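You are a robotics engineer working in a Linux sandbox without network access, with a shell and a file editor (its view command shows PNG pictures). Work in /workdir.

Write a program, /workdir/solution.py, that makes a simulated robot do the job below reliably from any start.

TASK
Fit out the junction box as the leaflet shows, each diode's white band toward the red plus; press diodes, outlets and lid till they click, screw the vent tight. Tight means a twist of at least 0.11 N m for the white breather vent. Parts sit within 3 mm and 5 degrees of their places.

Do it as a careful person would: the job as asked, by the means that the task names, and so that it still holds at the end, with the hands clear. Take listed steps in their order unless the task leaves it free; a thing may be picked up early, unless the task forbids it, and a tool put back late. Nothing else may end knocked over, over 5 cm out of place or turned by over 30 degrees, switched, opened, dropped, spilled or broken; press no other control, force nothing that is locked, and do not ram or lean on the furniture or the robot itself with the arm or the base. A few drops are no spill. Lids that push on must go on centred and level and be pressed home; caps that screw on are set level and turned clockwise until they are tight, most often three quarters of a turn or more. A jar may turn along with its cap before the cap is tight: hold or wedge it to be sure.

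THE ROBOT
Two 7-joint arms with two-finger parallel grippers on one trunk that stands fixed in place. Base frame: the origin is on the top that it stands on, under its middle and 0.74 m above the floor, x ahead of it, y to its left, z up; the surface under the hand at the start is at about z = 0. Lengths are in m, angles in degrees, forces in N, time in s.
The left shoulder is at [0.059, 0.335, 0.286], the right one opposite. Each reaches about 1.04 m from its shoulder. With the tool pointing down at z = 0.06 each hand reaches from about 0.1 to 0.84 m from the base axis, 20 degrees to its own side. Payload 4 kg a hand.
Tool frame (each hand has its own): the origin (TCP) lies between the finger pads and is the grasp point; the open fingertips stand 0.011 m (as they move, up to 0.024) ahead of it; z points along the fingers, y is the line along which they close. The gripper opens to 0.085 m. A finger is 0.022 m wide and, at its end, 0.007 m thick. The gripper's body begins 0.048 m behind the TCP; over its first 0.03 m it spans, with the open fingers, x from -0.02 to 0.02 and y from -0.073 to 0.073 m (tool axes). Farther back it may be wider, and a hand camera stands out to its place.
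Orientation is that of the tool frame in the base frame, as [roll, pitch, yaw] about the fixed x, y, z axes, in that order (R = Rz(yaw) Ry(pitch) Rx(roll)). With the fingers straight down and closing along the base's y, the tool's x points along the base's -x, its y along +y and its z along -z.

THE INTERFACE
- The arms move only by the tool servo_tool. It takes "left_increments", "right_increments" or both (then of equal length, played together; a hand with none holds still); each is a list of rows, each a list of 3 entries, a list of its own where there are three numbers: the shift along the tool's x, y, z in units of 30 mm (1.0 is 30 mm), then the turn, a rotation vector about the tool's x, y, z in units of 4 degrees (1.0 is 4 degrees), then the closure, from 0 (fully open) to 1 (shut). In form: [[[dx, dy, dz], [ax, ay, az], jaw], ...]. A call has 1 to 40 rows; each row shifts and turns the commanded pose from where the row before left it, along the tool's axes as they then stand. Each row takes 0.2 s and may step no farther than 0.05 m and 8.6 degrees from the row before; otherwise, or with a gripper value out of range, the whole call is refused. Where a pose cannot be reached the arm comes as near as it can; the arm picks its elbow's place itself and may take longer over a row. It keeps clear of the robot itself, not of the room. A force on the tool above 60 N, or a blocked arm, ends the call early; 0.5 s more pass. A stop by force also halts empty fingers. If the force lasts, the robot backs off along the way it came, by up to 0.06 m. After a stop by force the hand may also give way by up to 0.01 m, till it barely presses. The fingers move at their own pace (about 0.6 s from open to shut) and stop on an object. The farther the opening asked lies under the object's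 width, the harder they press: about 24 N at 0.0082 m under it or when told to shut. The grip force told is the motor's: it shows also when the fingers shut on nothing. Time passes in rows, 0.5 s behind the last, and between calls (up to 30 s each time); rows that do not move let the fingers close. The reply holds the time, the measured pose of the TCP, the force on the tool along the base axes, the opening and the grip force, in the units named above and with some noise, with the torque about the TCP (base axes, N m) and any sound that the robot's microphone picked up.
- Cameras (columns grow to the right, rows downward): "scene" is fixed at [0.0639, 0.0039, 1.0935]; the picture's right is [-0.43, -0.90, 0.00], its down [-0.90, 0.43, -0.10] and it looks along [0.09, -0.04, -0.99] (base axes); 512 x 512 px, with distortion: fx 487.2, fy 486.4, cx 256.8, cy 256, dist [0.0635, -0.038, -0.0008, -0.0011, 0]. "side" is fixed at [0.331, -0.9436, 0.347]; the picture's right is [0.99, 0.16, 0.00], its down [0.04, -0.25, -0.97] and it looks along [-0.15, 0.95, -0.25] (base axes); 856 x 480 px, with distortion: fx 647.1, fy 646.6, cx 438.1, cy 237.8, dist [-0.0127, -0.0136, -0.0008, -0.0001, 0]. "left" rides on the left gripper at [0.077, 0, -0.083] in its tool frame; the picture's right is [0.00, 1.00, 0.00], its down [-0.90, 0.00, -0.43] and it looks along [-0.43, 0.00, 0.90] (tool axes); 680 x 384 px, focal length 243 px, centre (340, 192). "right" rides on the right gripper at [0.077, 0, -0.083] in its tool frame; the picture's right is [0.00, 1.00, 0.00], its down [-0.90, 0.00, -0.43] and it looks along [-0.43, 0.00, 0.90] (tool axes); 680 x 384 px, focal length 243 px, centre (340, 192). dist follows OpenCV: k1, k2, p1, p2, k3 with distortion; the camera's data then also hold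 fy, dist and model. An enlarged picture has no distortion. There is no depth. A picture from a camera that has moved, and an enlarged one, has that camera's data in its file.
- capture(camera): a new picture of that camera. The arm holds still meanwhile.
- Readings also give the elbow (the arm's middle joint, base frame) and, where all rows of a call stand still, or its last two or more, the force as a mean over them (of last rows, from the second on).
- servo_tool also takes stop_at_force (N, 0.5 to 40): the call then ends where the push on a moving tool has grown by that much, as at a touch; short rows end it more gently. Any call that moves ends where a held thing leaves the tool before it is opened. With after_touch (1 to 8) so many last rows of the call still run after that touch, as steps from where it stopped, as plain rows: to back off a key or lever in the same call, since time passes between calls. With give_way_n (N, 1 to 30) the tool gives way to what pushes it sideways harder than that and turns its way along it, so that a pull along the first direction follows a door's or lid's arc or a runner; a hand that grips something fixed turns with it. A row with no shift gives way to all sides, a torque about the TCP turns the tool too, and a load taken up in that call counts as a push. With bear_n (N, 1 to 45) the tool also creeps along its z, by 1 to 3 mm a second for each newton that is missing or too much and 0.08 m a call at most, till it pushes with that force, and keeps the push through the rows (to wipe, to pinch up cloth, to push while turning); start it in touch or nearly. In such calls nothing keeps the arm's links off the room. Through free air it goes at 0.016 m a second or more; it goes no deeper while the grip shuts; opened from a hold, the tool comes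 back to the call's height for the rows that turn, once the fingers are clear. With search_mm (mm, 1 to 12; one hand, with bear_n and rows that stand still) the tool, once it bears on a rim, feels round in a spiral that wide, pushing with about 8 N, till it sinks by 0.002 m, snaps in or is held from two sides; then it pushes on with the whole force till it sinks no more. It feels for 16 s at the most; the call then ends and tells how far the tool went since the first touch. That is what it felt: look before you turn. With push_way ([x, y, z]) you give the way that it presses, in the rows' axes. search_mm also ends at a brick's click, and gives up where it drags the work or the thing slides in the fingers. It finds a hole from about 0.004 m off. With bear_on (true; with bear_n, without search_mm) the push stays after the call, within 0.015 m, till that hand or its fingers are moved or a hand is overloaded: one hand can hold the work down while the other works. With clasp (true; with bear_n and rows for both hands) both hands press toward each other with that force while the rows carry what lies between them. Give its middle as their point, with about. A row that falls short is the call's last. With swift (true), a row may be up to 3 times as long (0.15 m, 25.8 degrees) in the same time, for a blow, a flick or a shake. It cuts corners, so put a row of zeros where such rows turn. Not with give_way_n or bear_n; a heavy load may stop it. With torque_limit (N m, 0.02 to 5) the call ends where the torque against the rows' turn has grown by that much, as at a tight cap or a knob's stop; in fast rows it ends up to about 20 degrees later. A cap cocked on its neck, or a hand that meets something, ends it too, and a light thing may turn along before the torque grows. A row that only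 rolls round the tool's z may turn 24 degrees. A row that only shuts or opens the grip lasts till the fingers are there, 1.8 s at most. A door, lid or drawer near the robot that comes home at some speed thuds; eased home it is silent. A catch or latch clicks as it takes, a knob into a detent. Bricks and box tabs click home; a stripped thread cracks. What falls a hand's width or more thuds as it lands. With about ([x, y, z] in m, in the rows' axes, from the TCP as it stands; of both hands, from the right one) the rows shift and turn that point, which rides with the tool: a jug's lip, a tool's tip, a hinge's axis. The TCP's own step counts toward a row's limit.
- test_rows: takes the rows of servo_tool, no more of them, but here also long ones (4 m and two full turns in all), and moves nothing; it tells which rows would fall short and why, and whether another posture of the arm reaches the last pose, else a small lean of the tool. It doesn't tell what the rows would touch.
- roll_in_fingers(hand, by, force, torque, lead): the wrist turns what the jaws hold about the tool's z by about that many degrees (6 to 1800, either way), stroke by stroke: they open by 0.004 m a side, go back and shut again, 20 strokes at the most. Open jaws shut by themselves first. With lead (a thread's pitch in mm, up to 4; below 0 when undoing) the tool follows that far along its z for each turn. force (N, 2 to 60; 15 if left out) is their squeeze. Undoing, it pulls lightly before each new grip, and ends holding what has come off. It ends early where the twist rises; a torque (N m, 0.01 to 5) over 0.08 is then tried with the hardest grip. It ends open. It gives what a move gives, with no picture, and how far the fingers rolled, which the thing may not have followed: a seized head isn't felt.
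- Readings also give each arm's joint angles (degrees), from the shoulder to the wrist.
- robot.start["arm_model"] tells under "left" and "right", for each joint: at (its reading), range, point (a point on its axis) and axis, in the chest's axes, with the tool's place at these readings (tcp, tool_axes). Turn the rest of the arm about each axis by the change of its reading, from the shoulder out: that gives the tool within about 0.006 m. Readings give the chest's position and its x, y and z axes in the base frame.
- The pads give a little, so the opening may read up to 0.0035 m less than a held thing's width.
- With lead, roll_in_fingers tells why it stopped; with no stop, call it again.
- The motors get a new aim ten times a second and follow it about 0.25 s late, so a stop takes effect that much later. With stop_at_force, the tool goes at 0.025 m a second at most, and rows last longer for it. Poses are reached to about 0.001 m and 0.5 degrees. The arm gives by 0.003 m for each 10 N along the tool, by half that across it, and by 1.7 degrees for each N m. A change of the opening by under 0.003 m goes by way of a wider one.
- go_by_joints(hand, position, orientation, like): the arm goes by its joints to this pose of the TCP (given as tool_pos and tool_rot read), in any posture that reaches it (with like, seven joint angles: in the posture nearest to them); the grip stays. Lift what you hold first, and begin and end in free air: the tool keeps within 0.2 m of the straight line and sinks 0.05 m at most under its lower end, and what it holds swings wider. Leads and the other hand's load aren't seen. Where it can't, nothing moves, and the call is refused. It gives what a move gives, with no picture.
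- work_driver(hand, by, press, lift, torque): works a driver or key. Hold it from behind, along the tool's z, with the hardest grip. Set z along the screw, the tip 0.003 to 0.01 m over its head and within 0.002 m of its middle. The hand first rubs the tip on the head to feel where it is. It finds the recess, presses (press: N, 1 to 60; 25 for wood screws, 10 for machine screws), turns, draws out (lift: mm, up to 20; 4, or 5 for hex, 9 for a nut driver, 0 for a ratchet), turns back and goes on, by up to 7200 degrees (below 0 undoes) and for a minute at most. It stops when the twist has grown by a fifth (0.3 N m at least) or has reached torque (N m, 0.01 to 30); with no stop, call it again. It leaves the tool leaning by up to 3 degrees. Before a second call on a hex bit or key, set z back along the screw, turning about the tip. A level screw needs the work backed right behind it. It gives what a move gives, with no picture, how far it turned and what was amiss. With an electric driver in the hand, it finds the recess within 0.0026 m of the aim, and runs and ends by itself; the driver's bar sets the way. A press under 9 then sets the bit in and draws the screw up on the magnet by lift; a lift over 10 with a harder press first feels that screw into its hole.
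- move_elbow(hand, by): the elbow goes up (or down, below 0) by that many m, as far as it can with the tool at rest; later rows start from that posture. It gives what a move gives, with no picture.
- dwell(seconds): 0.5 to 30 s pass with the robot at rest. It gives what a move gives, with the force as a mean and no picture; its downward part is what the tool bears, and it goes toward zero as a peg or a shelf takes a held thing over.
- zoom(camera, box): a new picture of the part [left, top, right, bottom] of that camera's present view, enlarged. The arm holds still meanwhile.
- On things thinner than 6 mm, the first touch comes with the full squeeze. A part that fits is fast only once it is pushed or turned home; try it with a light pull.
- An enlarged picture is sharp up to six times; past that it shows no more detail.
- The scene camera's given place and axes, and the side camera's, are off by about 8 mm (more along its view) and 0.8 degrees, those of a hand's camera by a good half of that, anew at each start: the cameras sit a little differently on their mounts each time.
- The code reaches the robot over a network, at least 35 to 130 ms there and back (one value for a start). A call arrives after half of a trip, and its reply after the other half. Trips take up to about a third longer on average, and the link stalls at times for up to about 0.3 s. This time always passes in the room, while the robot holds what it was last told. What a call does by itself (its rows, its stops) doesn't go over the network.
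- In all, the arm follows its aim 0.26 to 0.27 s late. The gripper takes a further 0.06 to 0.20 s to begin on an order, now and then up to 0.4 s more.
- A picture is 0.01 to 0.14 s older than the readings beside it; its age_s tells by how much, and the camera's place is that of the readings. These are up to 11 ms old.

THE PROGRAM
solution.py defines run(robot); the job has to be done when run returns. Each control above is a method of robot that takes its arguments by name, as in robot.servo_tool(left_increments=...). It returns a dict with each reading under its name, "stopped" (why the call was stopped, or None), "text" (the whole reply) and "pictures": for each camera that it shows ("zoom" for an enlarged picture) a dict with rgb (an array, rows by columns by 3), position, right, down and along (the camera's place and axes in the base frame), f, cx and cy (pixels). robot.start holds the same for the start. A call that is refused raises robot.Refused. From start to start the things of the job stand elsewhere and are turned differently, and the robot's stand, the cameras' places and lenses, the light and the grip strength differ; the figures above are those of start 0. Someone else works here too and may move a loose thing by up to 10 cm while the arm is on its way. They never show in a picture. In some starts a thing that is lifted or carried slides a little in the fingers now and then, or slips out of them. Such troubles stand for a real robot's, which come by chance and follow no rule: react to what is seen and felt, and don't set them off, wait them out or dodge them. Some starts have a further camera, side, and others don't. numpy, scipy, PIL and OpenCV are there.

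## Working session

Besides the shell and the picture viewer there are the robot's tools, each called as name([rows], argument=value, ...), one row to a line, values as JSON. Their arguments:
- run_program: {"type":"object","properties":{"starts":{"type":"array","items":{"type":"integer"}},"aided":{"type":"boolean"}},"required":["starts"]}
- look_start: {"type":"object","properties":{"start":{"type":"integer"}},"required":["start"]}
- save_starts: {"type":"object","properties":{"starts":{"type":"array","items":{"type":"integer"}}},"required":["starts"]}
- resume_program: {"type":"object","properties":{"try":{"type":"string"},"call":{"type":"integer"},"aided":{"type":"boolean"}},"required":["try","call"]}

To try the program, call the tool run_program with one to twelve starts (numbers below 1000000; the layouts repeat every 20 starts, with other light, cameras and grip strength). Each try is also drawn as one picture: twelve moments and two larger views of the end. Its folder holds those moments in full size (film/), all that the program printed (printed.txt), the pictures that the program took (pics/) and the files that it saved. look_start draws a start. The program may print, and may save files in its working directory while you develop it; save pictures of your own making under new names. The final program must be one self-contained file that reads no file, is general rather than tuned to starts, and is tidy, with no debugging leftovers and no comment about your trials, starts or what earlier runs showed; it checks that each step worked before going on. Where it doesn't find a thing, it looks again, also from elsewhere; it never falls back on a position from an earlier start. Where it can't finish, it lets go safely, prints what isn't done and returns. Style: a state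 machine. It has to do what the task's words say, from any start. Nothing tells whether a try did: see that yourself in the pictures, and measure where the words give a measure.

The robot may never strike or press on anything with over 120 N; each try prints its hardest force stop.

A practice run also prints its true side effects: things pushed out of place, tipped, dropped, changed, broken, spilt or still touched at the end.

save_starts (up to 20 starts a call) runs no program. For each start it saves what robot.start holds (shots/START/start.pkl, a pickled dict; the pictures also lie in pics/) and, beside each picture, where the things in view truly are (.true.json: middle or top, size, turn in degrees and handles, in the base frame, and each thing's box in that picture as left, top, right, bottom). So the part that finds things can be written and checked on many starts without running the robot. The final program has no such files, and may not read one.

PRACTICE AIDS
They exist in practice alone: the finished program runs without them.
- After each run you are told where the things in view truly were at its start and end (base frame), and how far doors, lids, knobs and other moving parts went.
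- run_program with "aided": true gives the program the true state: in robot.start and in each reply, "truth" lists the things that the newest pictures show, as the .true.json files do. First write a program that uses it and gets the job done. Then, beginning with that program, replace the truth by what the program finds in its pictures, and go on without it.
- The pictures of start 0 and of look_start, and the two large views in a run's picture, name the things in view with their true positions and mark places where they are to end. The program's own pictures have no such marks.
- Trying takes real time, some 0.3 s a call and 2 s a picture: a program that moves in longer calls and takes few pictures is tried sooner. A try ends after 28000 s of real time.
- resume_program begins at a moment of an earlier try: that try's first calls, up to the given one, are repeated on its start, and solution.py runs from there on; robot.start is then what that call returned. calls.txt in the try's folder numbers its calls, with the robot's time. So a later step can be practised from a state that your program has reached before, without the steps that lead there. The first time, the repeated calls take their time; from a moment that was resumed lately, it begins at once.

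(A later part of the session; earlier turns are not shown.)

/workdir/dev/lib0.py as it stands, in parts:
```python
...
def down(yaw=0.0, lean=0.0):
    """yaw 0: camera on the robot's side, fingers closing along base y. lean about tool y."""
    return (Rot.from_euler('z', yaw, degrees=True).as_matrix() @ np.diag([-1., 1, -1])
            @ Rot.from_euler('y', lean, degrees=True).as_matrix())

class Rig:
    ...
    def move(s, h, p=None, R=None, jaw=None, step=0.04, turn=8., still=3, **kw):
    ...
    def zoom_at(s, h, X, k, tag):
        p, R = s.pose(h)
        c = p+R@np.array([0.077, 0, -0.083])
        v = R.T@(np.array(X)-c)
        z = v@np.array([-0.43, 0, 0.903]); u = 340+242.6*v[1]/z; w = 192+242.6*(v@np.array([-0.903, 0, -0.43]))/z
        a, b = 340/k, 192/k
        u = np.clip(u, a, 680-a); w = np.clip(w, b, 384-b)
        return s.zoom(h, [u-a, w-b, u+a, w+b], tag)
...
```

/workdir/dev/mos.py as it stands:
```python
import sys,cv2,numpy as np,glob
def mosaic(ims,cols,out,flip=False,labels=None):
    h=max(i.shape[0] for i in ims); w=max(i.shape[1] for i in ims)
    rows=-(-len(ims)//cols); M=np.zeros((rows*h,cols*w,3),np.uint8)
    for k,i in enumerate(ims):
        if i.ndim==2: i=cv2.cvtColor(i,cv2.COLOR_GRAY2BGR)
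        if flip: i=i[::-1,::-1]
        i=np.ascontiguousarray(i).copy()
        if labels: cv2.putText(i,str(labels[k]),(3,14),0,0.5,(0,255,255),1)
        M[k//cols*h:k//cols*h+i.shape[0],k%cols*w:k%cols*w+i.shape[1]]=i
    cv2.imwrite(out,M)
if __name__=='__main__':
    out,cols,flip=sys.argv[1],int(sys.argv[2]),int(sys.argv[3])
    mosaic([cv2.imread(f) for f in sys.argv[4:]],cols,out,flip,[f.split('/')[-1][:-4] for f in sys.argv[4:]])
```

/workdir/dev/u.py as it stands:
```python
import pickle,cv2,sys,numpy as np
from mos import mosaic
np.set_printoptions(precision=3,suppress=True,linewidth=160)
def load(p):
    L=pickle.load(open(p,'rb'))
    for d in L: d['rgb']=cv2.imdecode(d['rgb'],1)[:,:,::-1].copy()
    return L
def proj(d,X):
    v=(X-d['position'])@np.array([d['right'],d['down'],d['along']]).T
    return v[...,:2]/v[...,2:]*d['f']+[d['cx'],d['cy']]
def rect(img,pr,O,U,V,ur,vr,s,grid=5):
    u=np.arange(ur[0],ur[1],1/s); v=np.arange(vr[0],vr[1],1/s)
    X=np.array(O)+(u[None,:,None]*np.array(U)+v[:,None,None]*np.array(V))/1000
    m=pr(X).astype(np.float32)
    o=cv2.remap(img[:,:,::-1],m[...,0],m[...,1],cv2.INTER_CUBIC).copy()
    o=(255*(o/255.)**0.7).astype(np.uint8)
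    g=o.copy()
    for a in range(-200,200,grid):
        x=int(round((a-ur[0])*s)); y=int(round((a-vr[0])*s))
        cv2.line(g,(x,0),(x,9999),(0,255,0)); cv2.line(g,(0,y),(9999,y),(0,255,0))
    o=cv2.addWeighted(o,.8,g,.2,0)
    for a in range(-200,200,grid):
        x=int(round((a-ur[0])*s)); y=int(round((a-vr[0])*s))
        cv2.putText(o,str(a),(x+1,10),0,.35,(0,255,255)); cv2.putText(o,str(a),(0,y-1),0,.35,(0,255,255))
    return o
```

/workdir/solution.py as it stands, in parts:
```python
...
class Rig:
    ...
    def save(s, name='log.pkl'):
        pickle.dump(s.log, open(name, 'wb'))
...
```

```bash
cd /workdir; mkdir -p src; cat > src/00_head.py <<'E'
import itertools
from dataclasses import dataclass, field

import cv2
import numpy as np
from scipy import ndimage
from scipy.optimize import least_squares
from scipy.spatial.transform import Rotation
E
cat > src/10_geom.py <<'E'
# ---------------------------------------------------------------- frames and solids

def frame(at=(0, 0, 0), turn=(0, 0, 0)):
    """A rigid pose from a place and a rotation vector."""
    pose = np.eye(4)
    pose[:3, :3] = cv2.Rodrigues(np.radians(np.asarray(turn, float)))[0]
    pose[:3, 3] = at
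    return pose


def inverse(pose):
    return np.linalg.inv(pose)


def apply(pose, points):
    return np.asarray(points, float) @ pose[:3, :3].T + pose[:3, 3]


def turn_of(pose):
    return Rotation.from_matrix(pose[:3, :3]).as_rotvec(degrees=True)


def unit(vectors):
    return vectors / np.maximum(np.linalg.norm(vectors, axis=-1, keepdims=True), 1e-9)


def dot(a, b):
    return np.sum(a * b, axis=-1)


class Prism:
    """A convex anticlockwise outline, drawn out along one axis."""

    def __init__(self, colour, outline, span, axis=2, fillet=0.0):
        self.colour, self.fillet = colour, fillet
        self.flat = span[1] - span[0] < 0.1
        self.round = len(outline) > 8
        axes = np.roll(np.eye(3), axis + 1, axis=1)
        ring = np.asarray(outline, float) @ axes[:2]
        self.axis = axes[2]
        self.rings = [ring + end * self.axis for end in span]
        self.corners = np.vstack(self.rings)
        self.sides = unit(np.cross(np.roll(ring, -1, axis=0) - ring, self.axis))
        self.normals = np.vstack([self.sides, -self.axis, self.axis])
        self.offsets = np.r_[dot(self.sides, ring), -span[0], span[1]]

    def distance(self, points):
        """How far points are outside at least; below zero inside."""
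        return (points @ self.normals.T - self.offsets).max(axis=-1)

    def entry(self, origin, rays):
        """At what multiple of each ray it enters the prism; infinite where it misses."""
        slope = rays @ self.normals.T + 1e-12
        crossing = (self.offsets - self.normals @ origin) / slope
        near = np.where(slope < 0, crossing, 0).max(axis=-1)
        far = np.where(slope > 0, crossing, np.inf).min(axis=-1)
        return np.where(near < far, near, np.inf)

    def edges(self):
        """Yields each edge's ends, its two faces' normals and whether it is a true corner."""
        low, high = self.rings
        for i, side in enumerate(self.sides):
            j = (i + 1) % len(low)
            yield high[i], high[j], self.axis, side, True
            if not self.flat:
                yield low[i], low[j], -self.axis, side, True
                yield low[i], high[i], self.sides[i - 1], side, not self.round


def box(colour, x, y, z, fillet=0.0):
    """Each extent is a pair of ends, or a length about zero."""
    x, y, z = (sorted(e) if np.ndim(e) else (-e / 2, e / 2) for e in (x, y, z))
    return Prism(colour, [(x[0], y[0]), (x[1], y[0]), (x[1], y[1]), (x[0], y[1])], z, 2, fillet)


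def rod(colour, centre, diameter, span, axis=2, fillet=0.0):
    angles = np.linspace(0, 2 * np.pi, 24, endpoint=False)
    outline = centre + 0.503 * diameter * np.c_[np.cos(angles), np.sin(angles)]
    return Prism(colour, outline, span, axis, fillet)


class Shape:
    """A union of prisms, with sample points along the edges that a picture can show."""

    def __init__(self, prisms, spacing=1.0):
        self.prisms = prisms
        self.corners = np.vstack([prism.corners for prism in prisms])
        table = np.vstack([self._samples(prism, spacing) for prism in prisms])
        self.points, self.tangents, self.first, self.second = np.hsplit(table[:, :12], 4)
        self.sharp, self.flat, self.fillets = table[:, 12] > 0, table[:, 13] > 0, table[:, 14:]

    def _samples(self, prism, spacing):
        rows = []
        for a, b, first, second, sharp in prism.edges():
            count = max(1, round(np.linalg.norm(b - a) / spacing))
            rest = np.r_[unit(b - a), first, second, sharp, prism.flat, prism.fillet * sharp]
            rows += [np.r_[a + (b - a) * (i + 0.5) / count, rest] for i in range(count)]
        rows = np.array(rows)
        for other in self.prisms:
            if other is not prism and other.colour == prism.colour:
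                for a, b in ((0.1, -0.005), (-0.005, 0.1)):
                    beside = rows[:, :3] + a * rows[:, 6:9] + b * rows[:, 9:12]
                    rows = rows[other.distance(beside) > 0]
        return rows

    def distance(self, points):
        return np.min([prism.distance(points) for prism in self.prisms], axis=0)

    def hides(self, eye, points):
        solid = [prism for prism in self.prisms if not prism.flat]
        return np.any([prism.entry(eye, points - eye) < 1 for prism in solid], axis=0)

    def outline(self, eye):
        """Points, tangents and weights of the edges that can be seen from the eye."""
        sight = unit(eye - self.points)
        first, second = dot(self.first, sight) > 0, dot(self.second, sight) > 0
        rim = first != second
        outward = self.first + self.second
        across = unit(np.cross(self.tangents, sight))
        bulge = np.where(rim[:, None], across * np.sign(dot(across, outward))[:, None], unit(outward))
        points = self.points + self.fillets * (bulge - outward)
        seen = rim | (first & self.sharp)
        seen[seen] = ~self.hides(eye, (self.points + 0.1 * outward)[seen])
        weights = np.where(rim | self.flat, 1.0, 0.4)
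        return points[seen], self.tangents[seen], weights[seen]
E
cat > src/30_vision.py <<'E'
# ---------------------------------------------------------------- pictures

class Picture:
    """An undistorted picture and its camera; mount corrects the camera's given pose."""

    def __init__(self, data, mount):
        self.rgb = np.asarray(data["rgb"], np.float32)
        self.given = frame(data["position"])
        self.given[:3, :3] = Rotation.from_matrix(
            np.column_stack([data["right"], data["down"], data["along"]])).as_matrix()
        self.focal = data["f"]
        self.centre = np.array([data["cx"], data["cy"]]) - 0.5
        self.tones = cv2.GaussianBlur(np.sqrt(self.rgb + 10), (0, 0), 0.8)
        self.mount = mount

    @property
    def camera(self):
        return self.given @ self.mount

    @property
    def eye(self):
        return self.camera[:3, 3]

    def project(self, points):
        local = apply(inverse(self.camera), points)
        return local[..., :2] / np.maximum(local[..., 2:], 1) * self.focal + self.centre

    def ray(self, pixels):
        """Directions in the camera's own axes."""
        flat = (np.asarray(pixels) - self.centre) / self.focal
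        return np.concatenate([flat, np.ones_like(flat[..., :1])], axis=-1)

    def contains(self, pixels, border=0):
        size = np.array(self.rgb.shape[1::-1]) - 1
        return np.all((pixels >= border) & (pixels <= size - border), axis=-1)


def sample(image, pixels):
    return cv2.remap(image, pixels.astype(np.float32), None, cv2.INTER_LINEAR,
                     borderMode=cv2.BORDER_REPLICATE)


def hidden(picture, points, screens):
    """Which points lie behind any of the screens, each a shape with its pose."""
    covered = np.zeros(points.shape[:-1], bool)
    for shape, pose in screens:
        back = inverse(pose)
        covered |= shape.hides(apply(back, picture.eye), apply(back, points))
    return covered


def match_edges(picture, shape, pose, screens, reach):
    """Pairs the shape's visible edge points with picture edges up to reach away.

    Gives the points, for each the normal of the plane through the eye and the edge that
    was found (camera axes), and a weight that is zero where there is no edge."""
    points, tangents, weights = shape.outline(apply(inverse(pose), picture.eye))
    world = apply(pose, points)
    keep = picture.contains(picture.project(world), 4) & ~hidden(picture, world, screens)
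    points, tangents, weights, world = points[keep], tangents[keep], weights[keep], world[keep]
    if not len(points):
        return points, points, weights
    pixels = picture.project(world)
    along = unit(picture.project(apply(pose, points + 0.1 * tangents)) - pixels)
    across = along[:, ::-1] * (1, -1)
    span = max(2.0, reach * picture.focal / np.linalg.norm(world - picture.eye, axis=1).mean())
    steps = np.arange(-round(2 * span) - 3, round(2 * span) + 4) / 2
    line = pixels[:, None] + steps[:, None] * across[:, None]
    profile = sum(sample(picture.tones, line + k * along[:, None]) for k in (-1.5, 0, 1.5)) / 3
    slope = np.linalg.norm(profile[:, 4:] - profile[:, :-4], axis=-1)
    before, middle, after, steps = slope[:, :-2], slope[:, 1:-1], slope[:, 2:], steps[3:-3]
    merit = np.sqrt(middle) * (middle >= before) * (middle > after) * np.exp(-(steps / span) ** 2)
    best = np.arange(len(points)), merit.argmax(axis=1)
    before, middle, after = before[best], middle[best], after[best]
    fine = np.clip((after - before) / np.maximum(2 * middle - before - after, 1e-6) / 4, -0.5, 0.5)
    found = pixels + (steps[best[1]] + fine)[:, None] * across
    planes = unit(np.cross(picture.ray(found), picture.ray(found + along)))
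    return points, planes, weights * np.clip((middle - 0.25) / 0.8, 0, 1) * (merit[best] > 0)


def misfit(camera, pose, match):
    """How far each matched edge point lies beside its line of sight."""
    return dot(apply(inverse(camera) @ pose, match[0]), match[1])
E
cat > dev/build.sh <<'E'
#!/bin/bash
# usage: build.sh [extra dev files...]
cd /workdir
python3 - "$@" <<'P'
import sys,glob
parts=[open(f).read().strip('\n') for f in sorted(glob.glob('src/*.py'))]
core='\n\n\n'.join(parts)+'\n'
open('dev/core.py','w').write(core)
open('solution.py','w').write(core+''.join('\n\n'+open(f).read() for f in sys.argv[1:]))
P
E
chmod +x dev/build.sh; dev/build.sh
cat >> dev/u.py <<'E'
def draw(pic,items,screens=(),scale=1,gamma=.75):
    import core as C
    im=(255*(pic.rgb[:,:,::-1]/255)**gamma).astype(np.uint8)
    im=cv2.resize(im,None,fx=scale,fy=scale,interpolation=cv2.INTER_CUBIC)
    for shape,pose in items:
        P,T,W=shape.outline(C.apply(C.inverse(pose),pic.eye)); X=C.apply(pose,P)
        k=~C.hidden(pic,X,screens)
        for (u,v),w in zip((pic.project(X[k])+.5)*scale-.5,W[k]):
            if 0<=u<im.shape[1]-1 and 0<=v<im.shape[0]-1: im[int(round(v)),int(round(u))]=(0,255,0) if w==1 else (255,0,255)
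    return im
E
cd dev; cat > ba1.py <<'E'
from u import *
from core import *
L=load('../runs/007_start0/log.pkl')
P0=dict(zf=9.,sx=36.,py=52.,pl=14.,pw=4.2,my=-52.,ml=14.,mw=4.2,pitch=26.,ll=21.,lw=1.,b0=3.2,b1=5.4,bw=10.2,t0=-5.6,t1=3.4,tw=10.2,hx=100.,hy=132.,top=36.,wall=3.,ny=39.,nw=17.,nz=16.)
def housing(p):
    z=(p['zf'],p['zf']+.02); sx=p['sx']; c=lambda m,w:(m-w/2,m+w/2)
    S=[box('red',c(sx,p['pl']),c(p['py'],p['pw']),z),box('red',c(sx,p['pw']),c(p['py'],p['pl']),z),box('blue',c(sx,p['mw']),c(p['my'],p['ml']),z)]
    for y in (p['pitch'],0,-p['pitch']):
        S+=[box('white',c(sx,p['lw']),c(y,p['ll']),z),box('white',c(sx,p['bw']),(y+p['b0'],y+p['b1']),z),Prism('white',[(sx-p['tw']/2,y+p['t0']),(sx+p['tw']/2,y+p['t0']),(sx,y+p['t1'])],z)]
    a,b,w,t=p['hx']/2,p['hy']/2,p['wall'],p['top']; n0,n1=c(p['ny'],p['nw']); f=.5
    S+=[box('black',2*a,2*b,(6,p['zf']),f),box('black',(a-w,a),2*b,(6,t),f),box('black',(-a,w-a),2*b,(6,p['nz']),f),box('black',(-a,w-a),2*n0,(6,t),f)]
    for s in (1,-1): S+=[box('black',2*a,(s*b,s*(b-w)),(6,t),f),box('black',(-a,w-a),(s*n1,s*b),(6,t),f)]
    return Shape(S,1.5)
def dpts(make,p,pics,pose,Ms,keys):
    # derivative of the matched points wrt shape parameters (nearest sample, normal part only)
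    from scipy.spatial import cKDTree
    base=make(p); D=[]
    feat=lambda s:np.c_[s.points,5*s.first,5*s.second]
    for k in keys:
        s=make({**p,k:p[k]+.01}); j=cKDTree(feat(s)).query(feat(base))[1]
        d=(s.points[j]-base.points); d-=dot(d,base.tangents)[:,None]*base.tangents; d/=.01; d[np.linalg.norm(d,axis=1)>3]=0; D.append(d)
    D=np.array(D); tr=cKDTree(base.points-base.fillets*.4*(base.first+base.second))
    return [D[:,tr.query(m[0])[1]] for m in Ms]
if __name__=='__main__':
    mount=frame([-7.7,0,5.9],[.28,-.22,0]); pose=frame([378,-80,0]); p=dict(P0)
    pics=[Picture(d,mount) for d in L if d['tag'] in 'SH']
    keys=list(p)
    for it,reach in enumerate((3,2,1,1,.6,.5,.4)):
        sh=housing(p)
        Ms=[match_edges(c,sh,pose,[],reach) for c in pics]; D=dpts(housing,p,pics,pose,Ms,keys)
        def res(x):
            m=mount@frame(x[:3],x[3:6]); q=pose@frame([x[6],x[7],0],[0,0,x[8]])
            return np.concatenate([misfit(c.given@m,q,(M[0]+np.tensordot(x[9:],d,1),M[1]))*M[2] for c,M,d in zip(pics,Ms,D)]+[x[9:]*(.3 if it>1 else 100)])
        r=least_squares(res,np.zeros(9+len(keys)),loss='cauchy' if it>1 else 'soft_l1',f_scale=reach/3); x=r.x
        mount=mount@frame(x[:3],x[3:6]); pose=pose@frame([x[6],x[7],0],[0,0,x[8]])
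        for k,v in zip(keys,x[9:]): p[k]+=v
        for c in pics: c.mount=mount
        print(mount[:3,3],turn_of(mount),pose[:3,3],turn_of(pose),np.median(abs(r.fun[r.fun!=0])))
    print({k:round(float(v),2) for k,v in p.items()})
    np.save('mount0.npy',mount); sh=housing(p)
    for c in pics:
        M=match_edges(c,sh,pose,[],.5)
        print(least_squares(lambda x:misfit(c.camera@frame([x[0],x[1],0]),pose,M)*M[2],[0,0],loss='cauchy',f_scale=.15).x,end='')
    mosaic([draw(pics[i],[(sh,pose)]) for i in (0,2,15,17,19,21)],2,'../view/a.png')
E
python3 ba1.py
```

```text
[-7.7  0.   5.9] [ 0.28 -0.22  0.  ] [378. -80.   0.] [0. 0. 0.] nan
[-7.7  0.   5.9] [ 0.28 -0.22  0.  ] [378. -80.   0.] [0. 0. 0.] nan
[-7.7  0.   5.9] [ 0.28 -0.22  0.  ] [378. -80.   0.] [0. 0. 0.] nan
[-7.7  0.   5.9] [ 0.28 -0.22  0.  ] [378. -80.   0.] [0. 0. 0.] nan
[-7.7  0.   5.9] [ 0.28 -0.22  0.  ] [378. -80.   0.] [0. 0. 0.] nan
[-7.7  0.   5.9] [ 0.28 -0.22  0.  ] [378. -80.   0.] [0. 0. 0.] nan
[-7.7  0.   5.9] [ 0.28 -0.22  0.  ] [378. -80.   0.] [0. 0. 0.] nan
{'zf': 9.0, 'sx': 36.0, 'py': 52.0, 'pl': 14.0, 'pw': 4.2, 'my': -52.0, 'ml': 14.0, 'mw': 4.2, 'pitch': 26.0, 'll': 21.0, 'lw': 1.0, 'b0': 3.2, 'b1': 5.4, 'bw': 10.2, 't0': -5.6, 't1': 3.4, 'tw': 10.2, 'hx': 100.0, 'hy': 132.0, 'top': 36.0, 'wall': 3.0, 'ny': 39.0, 'nw': 17.0, 'nz': 16.0}
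[0. 0.][0. 0.][0. 0.][0. 0.][0. 0.][0. 0.][0. 0.][0. 0.][0. 0.][0. 0.][0. 0.][0. 0.][0. 0.][0. 0.][0. 0.][0. 0.][0. 0.][0. 0.][0. 0.][0. 0.][0. 0.][0. 0.]
numpy/_core/fromnumeric.py:3860: RuntimeWarning: Mean of empty slice.
  return _methods._mean(a, axis=axis, dtype=dtype,
numpy/_core/_methods.py:144: RuntimeWarning: invalid value encountered in scalar divide
  ret = ret.dtype.type(ret / rcount)
```

View /workdir/view/a.png

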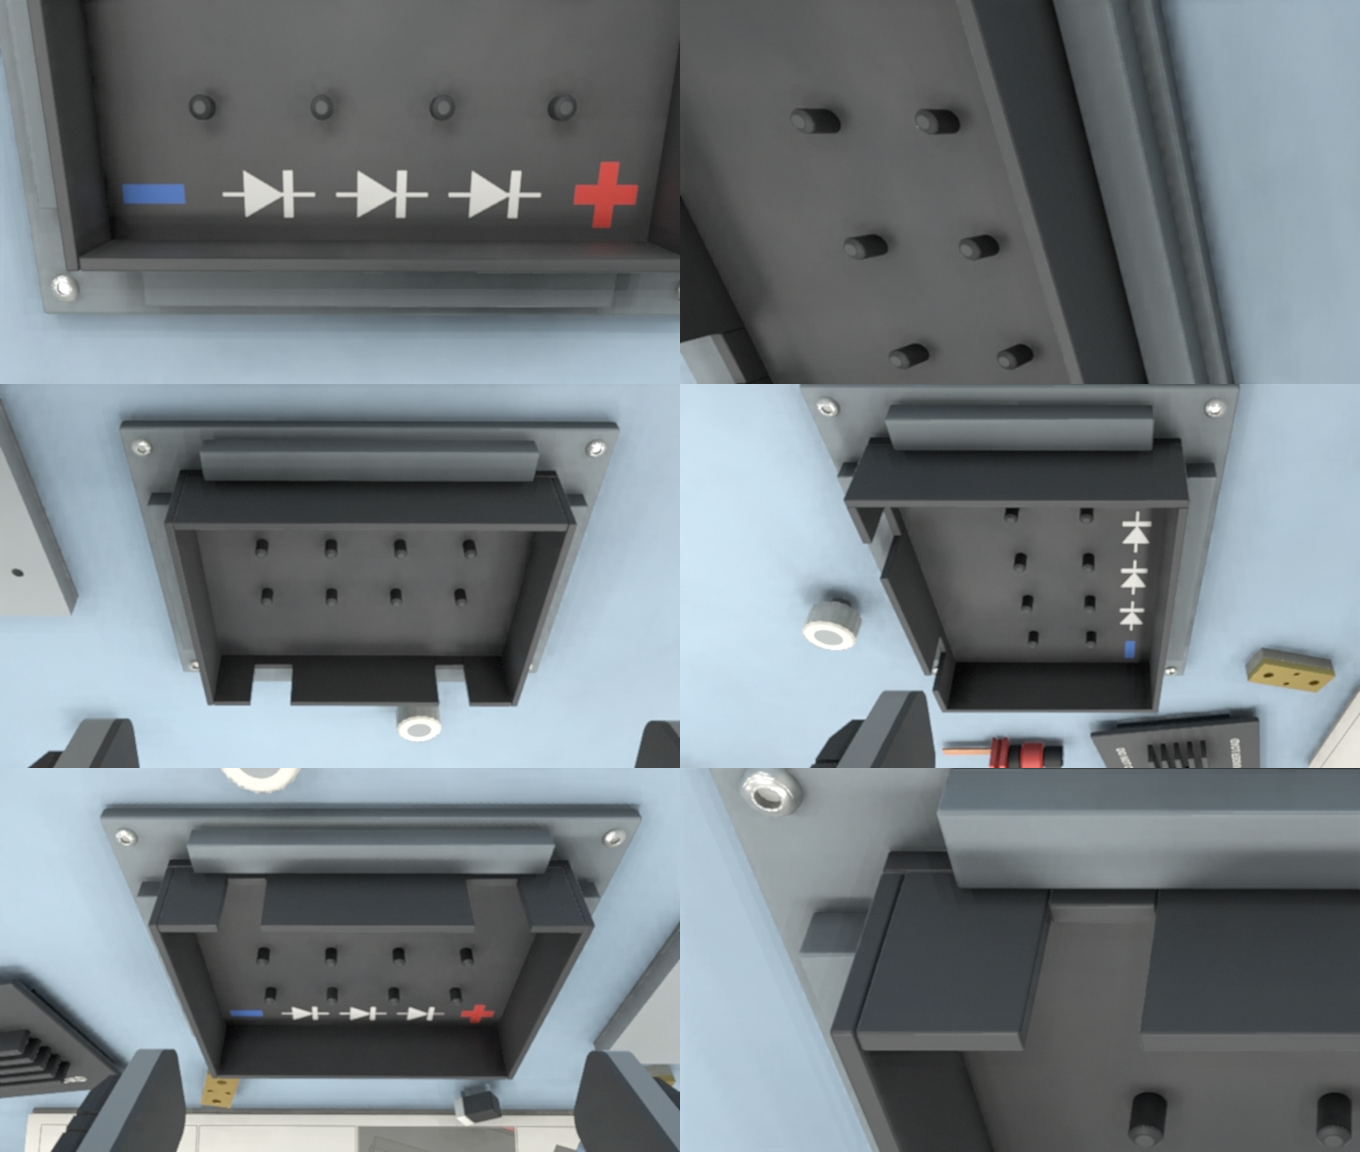

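```bash
cd /workdir; sed -i 's/frame(data\["position"\])/frame(1000 * np.asarray(data["position"]))/' src/30_vision.py; dev/build.sh; cd dev; python3 - <<'E'
s=open('ba1.py').read()
s=s.replace("nz=16.)","nz=16.,px=6.,pd=13.,pp=26.,ph=16.,pr=5.,qx=136.,qy=168.,qz=6.,r0=.4,r1=8.4,rz=16.,rx=80.,ry=106.)")
s=s.replace("    return Shape(S,1.5)","""    S+=[rod('black',(p['px']+i*p['pd'],j*p['pp']),p['pr'],(8,p['ph']),2,1.) for i in(1,-1) for j in (-1.5,-.5,.5,1.5)]
    S+=[box('grey',p['qx'],p['qy'],(0,p['qz']),.5)]
    for s in (1,-1): S+=[box('grey',(s*(50+p['r0']),s*(50+p['r1'])),p['ry'],(5,p['rz']),f),box('grey',p['rx'],(s*(66+p['r0']),s*(66+p['r1'])),(5,p['rz']),f)]
    return Shape(S,1.5)""")
open('ba1.py','w').write(s)
E
time python3 ba1.py
```

```text
[-8.107  0.408  4.111] [ 0.22  -0.146 -0.158] [377.566 -79.791   0.   ] [0.    0.    0.043] 0.20992009020088176
[-8.275  0.45   3.803] [ 0.199 -0.105 -0.21 ] [377.398 -79.747   0.   ] [0.    0.    0.039] 0.14512766996167015
[-8.317  0.368  4.087] [ 0.225 -0.09  -0.218] [377.436 -79.778   0.   ] [ 0.     0.    -0.011] 0.09103188122305994
[-8.325  0.319  4.287] [ 0.244 -0.089 -0.225] [377.437 -79.77    0.   ] [ 0.     0.    -0.013] 0.0842384987564401
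[-8.339  0.278  4.337] [ 0.242 -0.087 -0.223] [377.441 -79.769   0.   ] [ 0.     0.    -0.018] 0.0778454359787375
[-8.355  0.265  4.341] [ 0.239 -0.083 -0.221] [377.445 -79.773   0.   ] [ 0.    0.   -0.02] 0.07568308091794365
[-8.359  0.254  4.347] [ 0.237 -0.082 -0.219] [377.446 -79.771   0.   ] [ 0.    0.   -0.02] 0.07510414948830971
{'zf': 9.77, 'sx': 36.98, 'py': 51.95, 'pl': 14.4, 'pw': 4.42, 'my': -52.05, 'ml': 14.33, 'mw': 4.44, 'pitch': 26.01, 'll': 20.36, 'lw': 1.14, 'b0': 3.77, 'b1': 6.13, 'bw': 10.37, 't0': -5.26, 't1': 4.21, 'tw': 10.69, 'hx': 100.02, 'hy': 131.96, 'top': 35.49, 'wall': 2.99, 'ny': 38.91, 'nw': 16.85, 'nz': 15.56, 'px': 5.95, 'pd': 13.0, 'pp': 26.01, 'ph': 15.88, 'pr': 5.01, 'qx': 131.96, 'qy': 168.15, 'qz': 4.95, 'r0': 0.62, 'r1': 7.5, 'rz': 13.78, 'rx': 79.87, 'ry': 111.51}
[-0.051  0.018][-0.032  0.038][0.023 0.219][0.092 0.209][-0.072 -0.033][-0.027 -0.043][0.056 0.012][0.057 0.001][-0.09   0.021][-0.091  0.001][0.054 0.046][0.061 0.   ][-0.019 -0.025][-0.05  -0.014][ 0.001 -0.273][-0.019 -0.328][-0.079  0.107][-0.109  0.11 ][0.211 0.064][0.227 0.065][ 0.249 -0.012][0.112 0.096]
real	1m7.169s
user	1m19.852s
sys	0m0.611s
```

View /workdir/view/a.png

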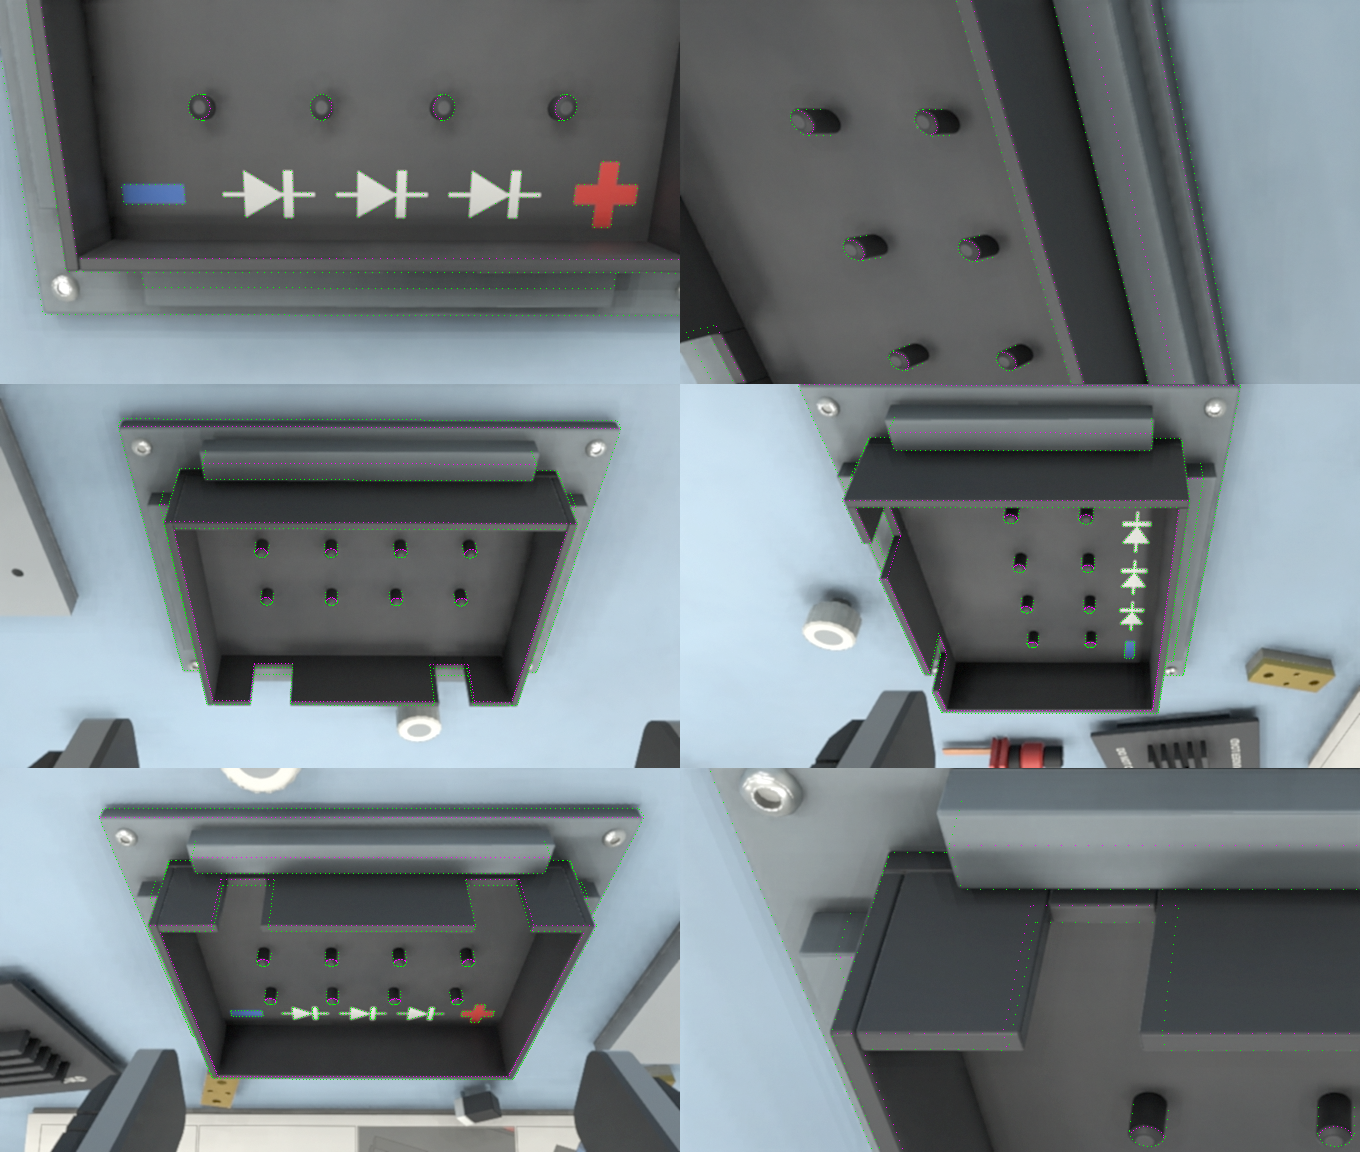

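```bash
cd /workdir/dev; cat > ba2.py <<'E'
from ba1 import *
c=lambda m,w:(m-w/2,m+w/2)
def block(p):
    z=(p['h'],p['h']+.02)
    return Shape([box('white',p['l'],p['w'],(0,p['m'])),box('brass',p['l'],p['w'],(p['m'],p['h']))]+[rod('black',(s*p['a'],0),p['da'],z) for s in(1,-1)]+[rod('black',(0,s*p['b']),p['db'],z) for s in(1,-1)],.7)
def diode(p):
    z=(p['z0'],p['h'])
    return Shape([box('black',p['w'],(-p['l']/2,p['m']),z,.8),box('white',p['w2'],(p['m'],p['l']/2),(p['z02'],p['h2']),.8)]+[rod('grey',(0,s*p['a']),p['d'],(0,p['z0']),2,.6) for s in(1,-1)],.7)
def vent(p):
    return Shape([rod('white',(0,0),p['d'],(p['z0'],p['h']),2,.8),rod('grey',(0,0),p['g'],(p['h'],p['h']+.02)),rod('white',(0,0),p['s'],(0,p['z0']),2,.8)],.7)
def outlet(p):
    z=(0,p['h']); g=p['g']/2; f=p['f']/2; C=(0,p['zc'])
    return Shape([box('red',(g,f),p['w'],z,.2),box('red',(-f,-g),p['w'],z,.2),box('red',2*f,p['web'],z),box('copper',(f,p['sl']),p['sw'],(p['s0'],p['s1'])),rod('black',C,p['d1'],(p['x1'],-f),0,1),rod('red',C,p['d2'],(p['x2'],p['x1']),0,1.5),rod('black',C,p['d3'],(p['x3'],p['x2']),0,1.5)],.7)
def lid(p):
    z=(p['z1'],p['h'])
    return Shape([box('black',p['a'],p['b'],(p['z0'],p['z1']),.8),rod('black',(0,0),p['d'],(p['z1'],p['hb']),2,.3),rod('dark',(0,0),p['dh'],(p['hb'],p['hb']+.02))]+[box('black',c(i*p['fp'],p['fw']),(s*p['y0'],s*p['y1']),z,.6) for i in range(-2,3) for s in(1,-1)],1.5)
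jobs=[('block',block,dict(h=10.,l=40.,w=18.,m=6.,a=13.,da=6.,b=5.5,db=3.8),(181,-68,177)),
('diode',diode,dict(z0=7.,h=19.,w=14.,l=23.,m=6.,w2=14.,z02=7.,h2=19.,a=7.5,d=3.),(259,55,179)),
('vent',vent,dict(d=21.5,z0=7.,h=19.,g=12.,s=10.),(284,-109,0)),
('red',outlet,dict(h=20.,g=4.,f=10.,zc=10.,w=22.,web=16.,sl=38.,sw=8.,s0=4.,s1=6.,d1=15.,x1=-14.,d2=18.,x2=-27.,d3=13.,x3=-40.),(337,-260,182)),
('lid',lid,dict(a=100.,b=132.,z0=6.,z1=9.,h=22.,d=24.,hb=22.,dh=11.,fp=8.,fw=3.,y0=14.,y1=50.),(456,-283,12))]
mount=np.load('mount0.npy'); ims=[]
for tag,make,p,(x,y,a) in jobs:
    pose=frame([x,y,0],[0,0,a]); pics=[Picture(d,mount) for d in L if d['tag']==tag]; keys=list(p)
    for it,reach in enumerate((2,1.5,1.5,1.5,1,1,.6,.5,.4)):
        sh=make(p); Ms=[match_edges(q,sh,pose,[],reach) for q in pics]; D=dpts(make,p,pics,pose,Ms,keys)
        def res(x):
            q=pose@frame([x[0],x[1],0],[0,0,x[2]])
            return np.concatenate([misfit(k.camera,q,(M[0]+np.tensordot(x[3:],d,1),M[1]))*M[2] for k,M,d in zip(pics,Ms,D)]+[x[3:]*(.2 if it>1 else 100),x[2:3]*.01])
        r=least_squares(res,np.zeros(3+len(keys)),loss='cauchy' if it>1 else 'soft_l1',f_scale=reach/3); x=r.x
        pose=pose@frame([x[0],x[1],0],[0,0,x[2]])
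        for k,v in zip(keys,x[3:]): p[k]+=v
    print(tag,pose[:3,3],turn_of(pose),np.median(abs(r.fun[r.fun!=0])),{k:round(float(v),2) for k,v in p.items()})
    ims+=[draw(q,[(make(p),pose)])[:,90:590] for q in pics]
mosaic(ims,4,'../view/a.png')
E
export OMP_NUM_THREADS=1; time python3 ba2.py
```

```text
block [180.573 -67.429   0.   ] [  0.      0.    176.714] 0.03562366863672661 {'h': 9.24, 'l': 40.1, 'w': 17.97, 'm': 9.23, 'a': 13.03, 'da': 5.5, 'b': 5.01, 'db': 3.4}
diode [258.845  55.377   0.   ] [  0.      0.    178.872] 0.0705721148854925 {'z0': 6.91, 'h': 18.55, 'w': 13.84, 'l': 23.07, 'm': 6.31, 'w2': 13.9, 'z02': 6.78, 'h2': 18.5, 'a': 6.8, 'd': 4.76}
vent [ 283.496 -109.27     0.   ] [ 0.   0.  -4.3] 0.08469454018314852 {'d': 21.73, 'z0': 6.64, 'h': 17.98, 'g': 12.0, 's': 10.12}
red [ 335.961 -259.473    0.   ] [  -0.      -0.    -178.367] 0.07183131923760211 {'h': 18.87, 'g': 3.49, 'f': 9.87, 'zc': 8.18, 'w': 21.83, 'web': 16.08, 'sl': 37.84, 'sw': 7.73, 's0': 5.19, 's1': 5.19, 'd1': 15.31, 'x1': -13.43, 'd2': 17.69, 'x2': -27.25, 'd3': 13.27, 'x3': -39.95}
lid [ 455.413 -282.526    0.   ] [ 0.     0.    11.745] 0.07798520083618499 {'a': 99.67, 'b': 131.69, 'z0': 4.18, 'z1': 9.24, 'h': 21.49, 'd': 23.24, 'hb': 20.83, 'dh': 11.0, 'fp': 8.0, 'fw': 3.41, 'y0': 13.27, 'y1': 49.82}
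real	0m12.593s
user	0m12.382s
sys	0m0.139s
```

View /workdir/view/a.png

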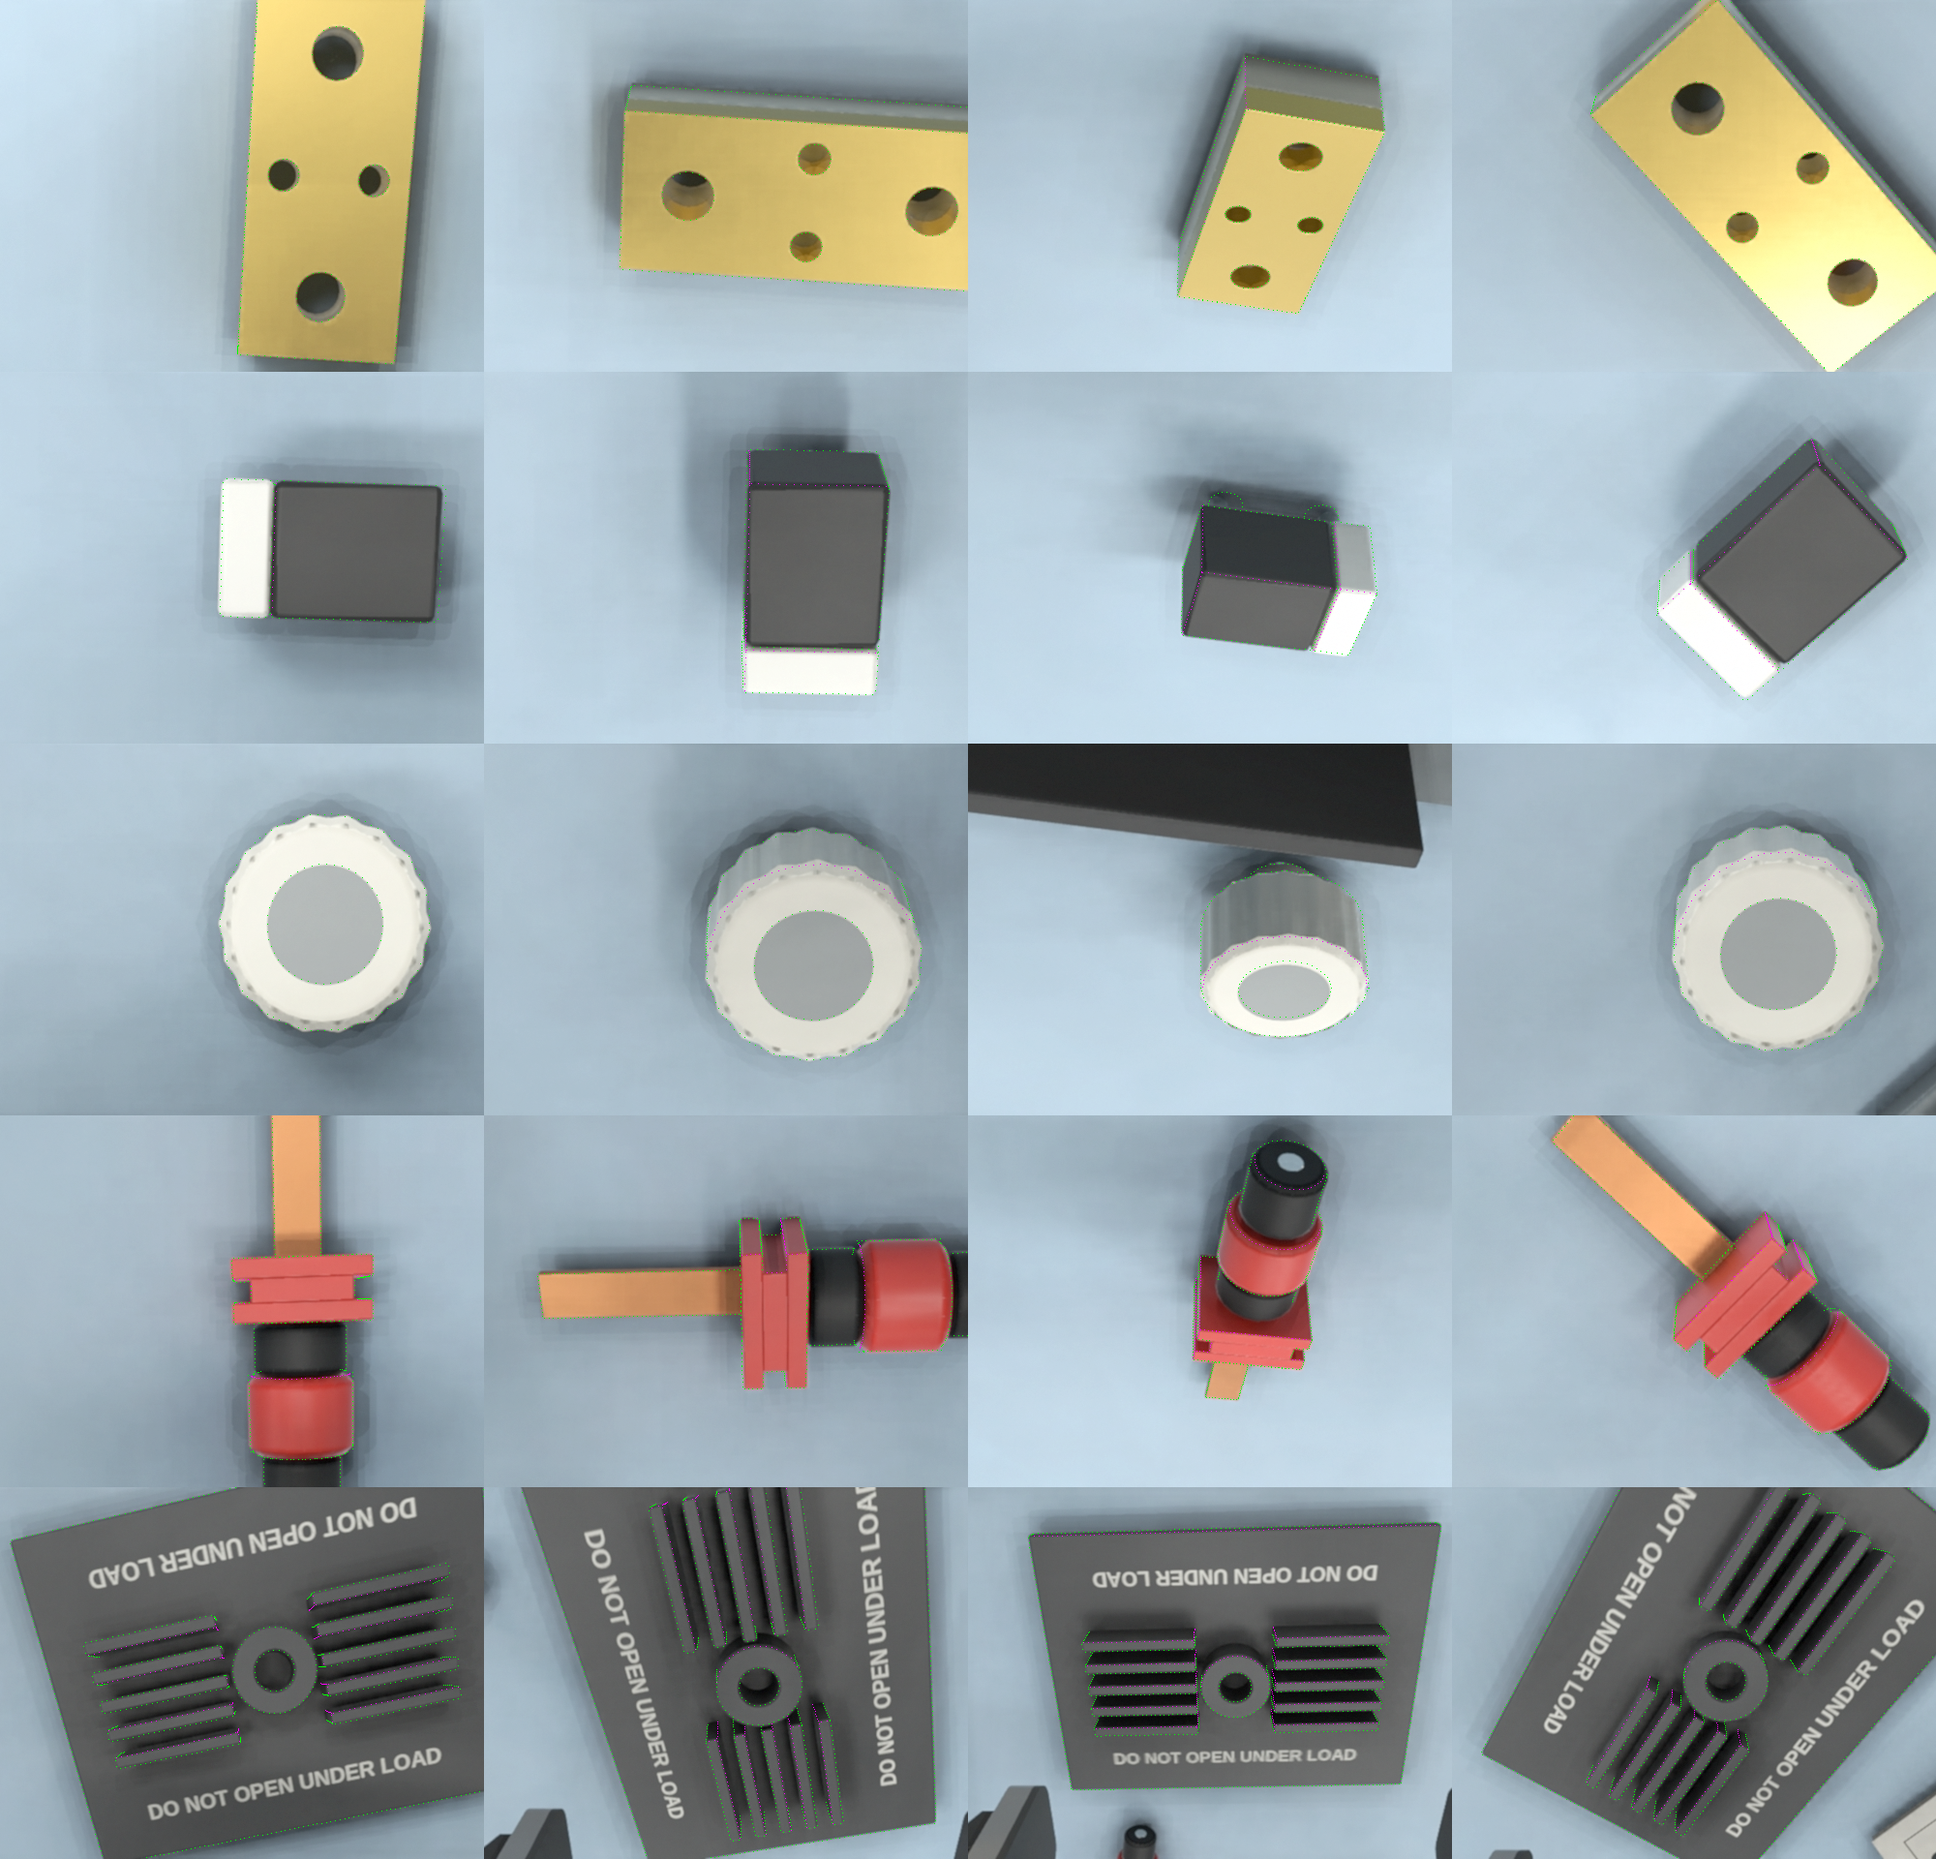

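```bash
cd /workdir; cat > dev/e1.py <<'E'
def run(robot):
    g = Rig(robot); h = 'right'
    def short(r):
        print('   ', r['time'], r[h+'_tool_pos'], r[h+'_tool_rot'], r[h+'_ft_force'], r[h+'_gripper_width'], r['stopped'], [l for l in r['text'].split('\n') if not l.startswith(('left', 'right_', 'chest', 'time', 'right joints'))])
    for p, yaw, still in (([0.384, -0.04, 0.08], -90, 2), ([0.384, -0.12, 0.07], -90, 0), ([0.31, -0.12, 0.08], -180, 1), ([0.31, -0.12, 0.08], 0, 1)):
        for i in range(5):
            g.move(h, p, down(yaw), still=still)
        for i in range(2):
            g.last = robot.dwell(seconds=0.5); short(g.last)
        for i in range(2):
            g.last = robot.servo_tool(right_increments=[[[0,0,0],[0,0,0],0]]*2); short(g.last)
    g.move(h, [0.24, -0.02, 0.08], down(-90))
    for jaw in (0, .25, .5, .75, 1):
        g.move(h, [0.22, -0.0, 0.04], down(-90), jaw=jaw, still=4)
        g.zoom_at(h, [0.22, 0, 0.022], 2 if jaw < .4 else 4, 'fing')
        short(g.move(h, [0.22, -0.0, 0.0], down(-90), step=.002, stop_at_force=3, still=0))
        g.last = robot.dwell(seconds=0.5); short(g.last)
        g.last = robot.servo_tool(right_increments=[[[0,0,0],[0,0,0],jaw]]*5, bear_n=10); short(g.last)
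        g.last = robot.dwell(seconds=0.5); short(g.last)
        g.move(h, [0.22, -0.0, 0.04], down(-90))
    g.save()
E
cat dev/lib0.py dev/e1.py > solution.py
```

```text
(no output)
```

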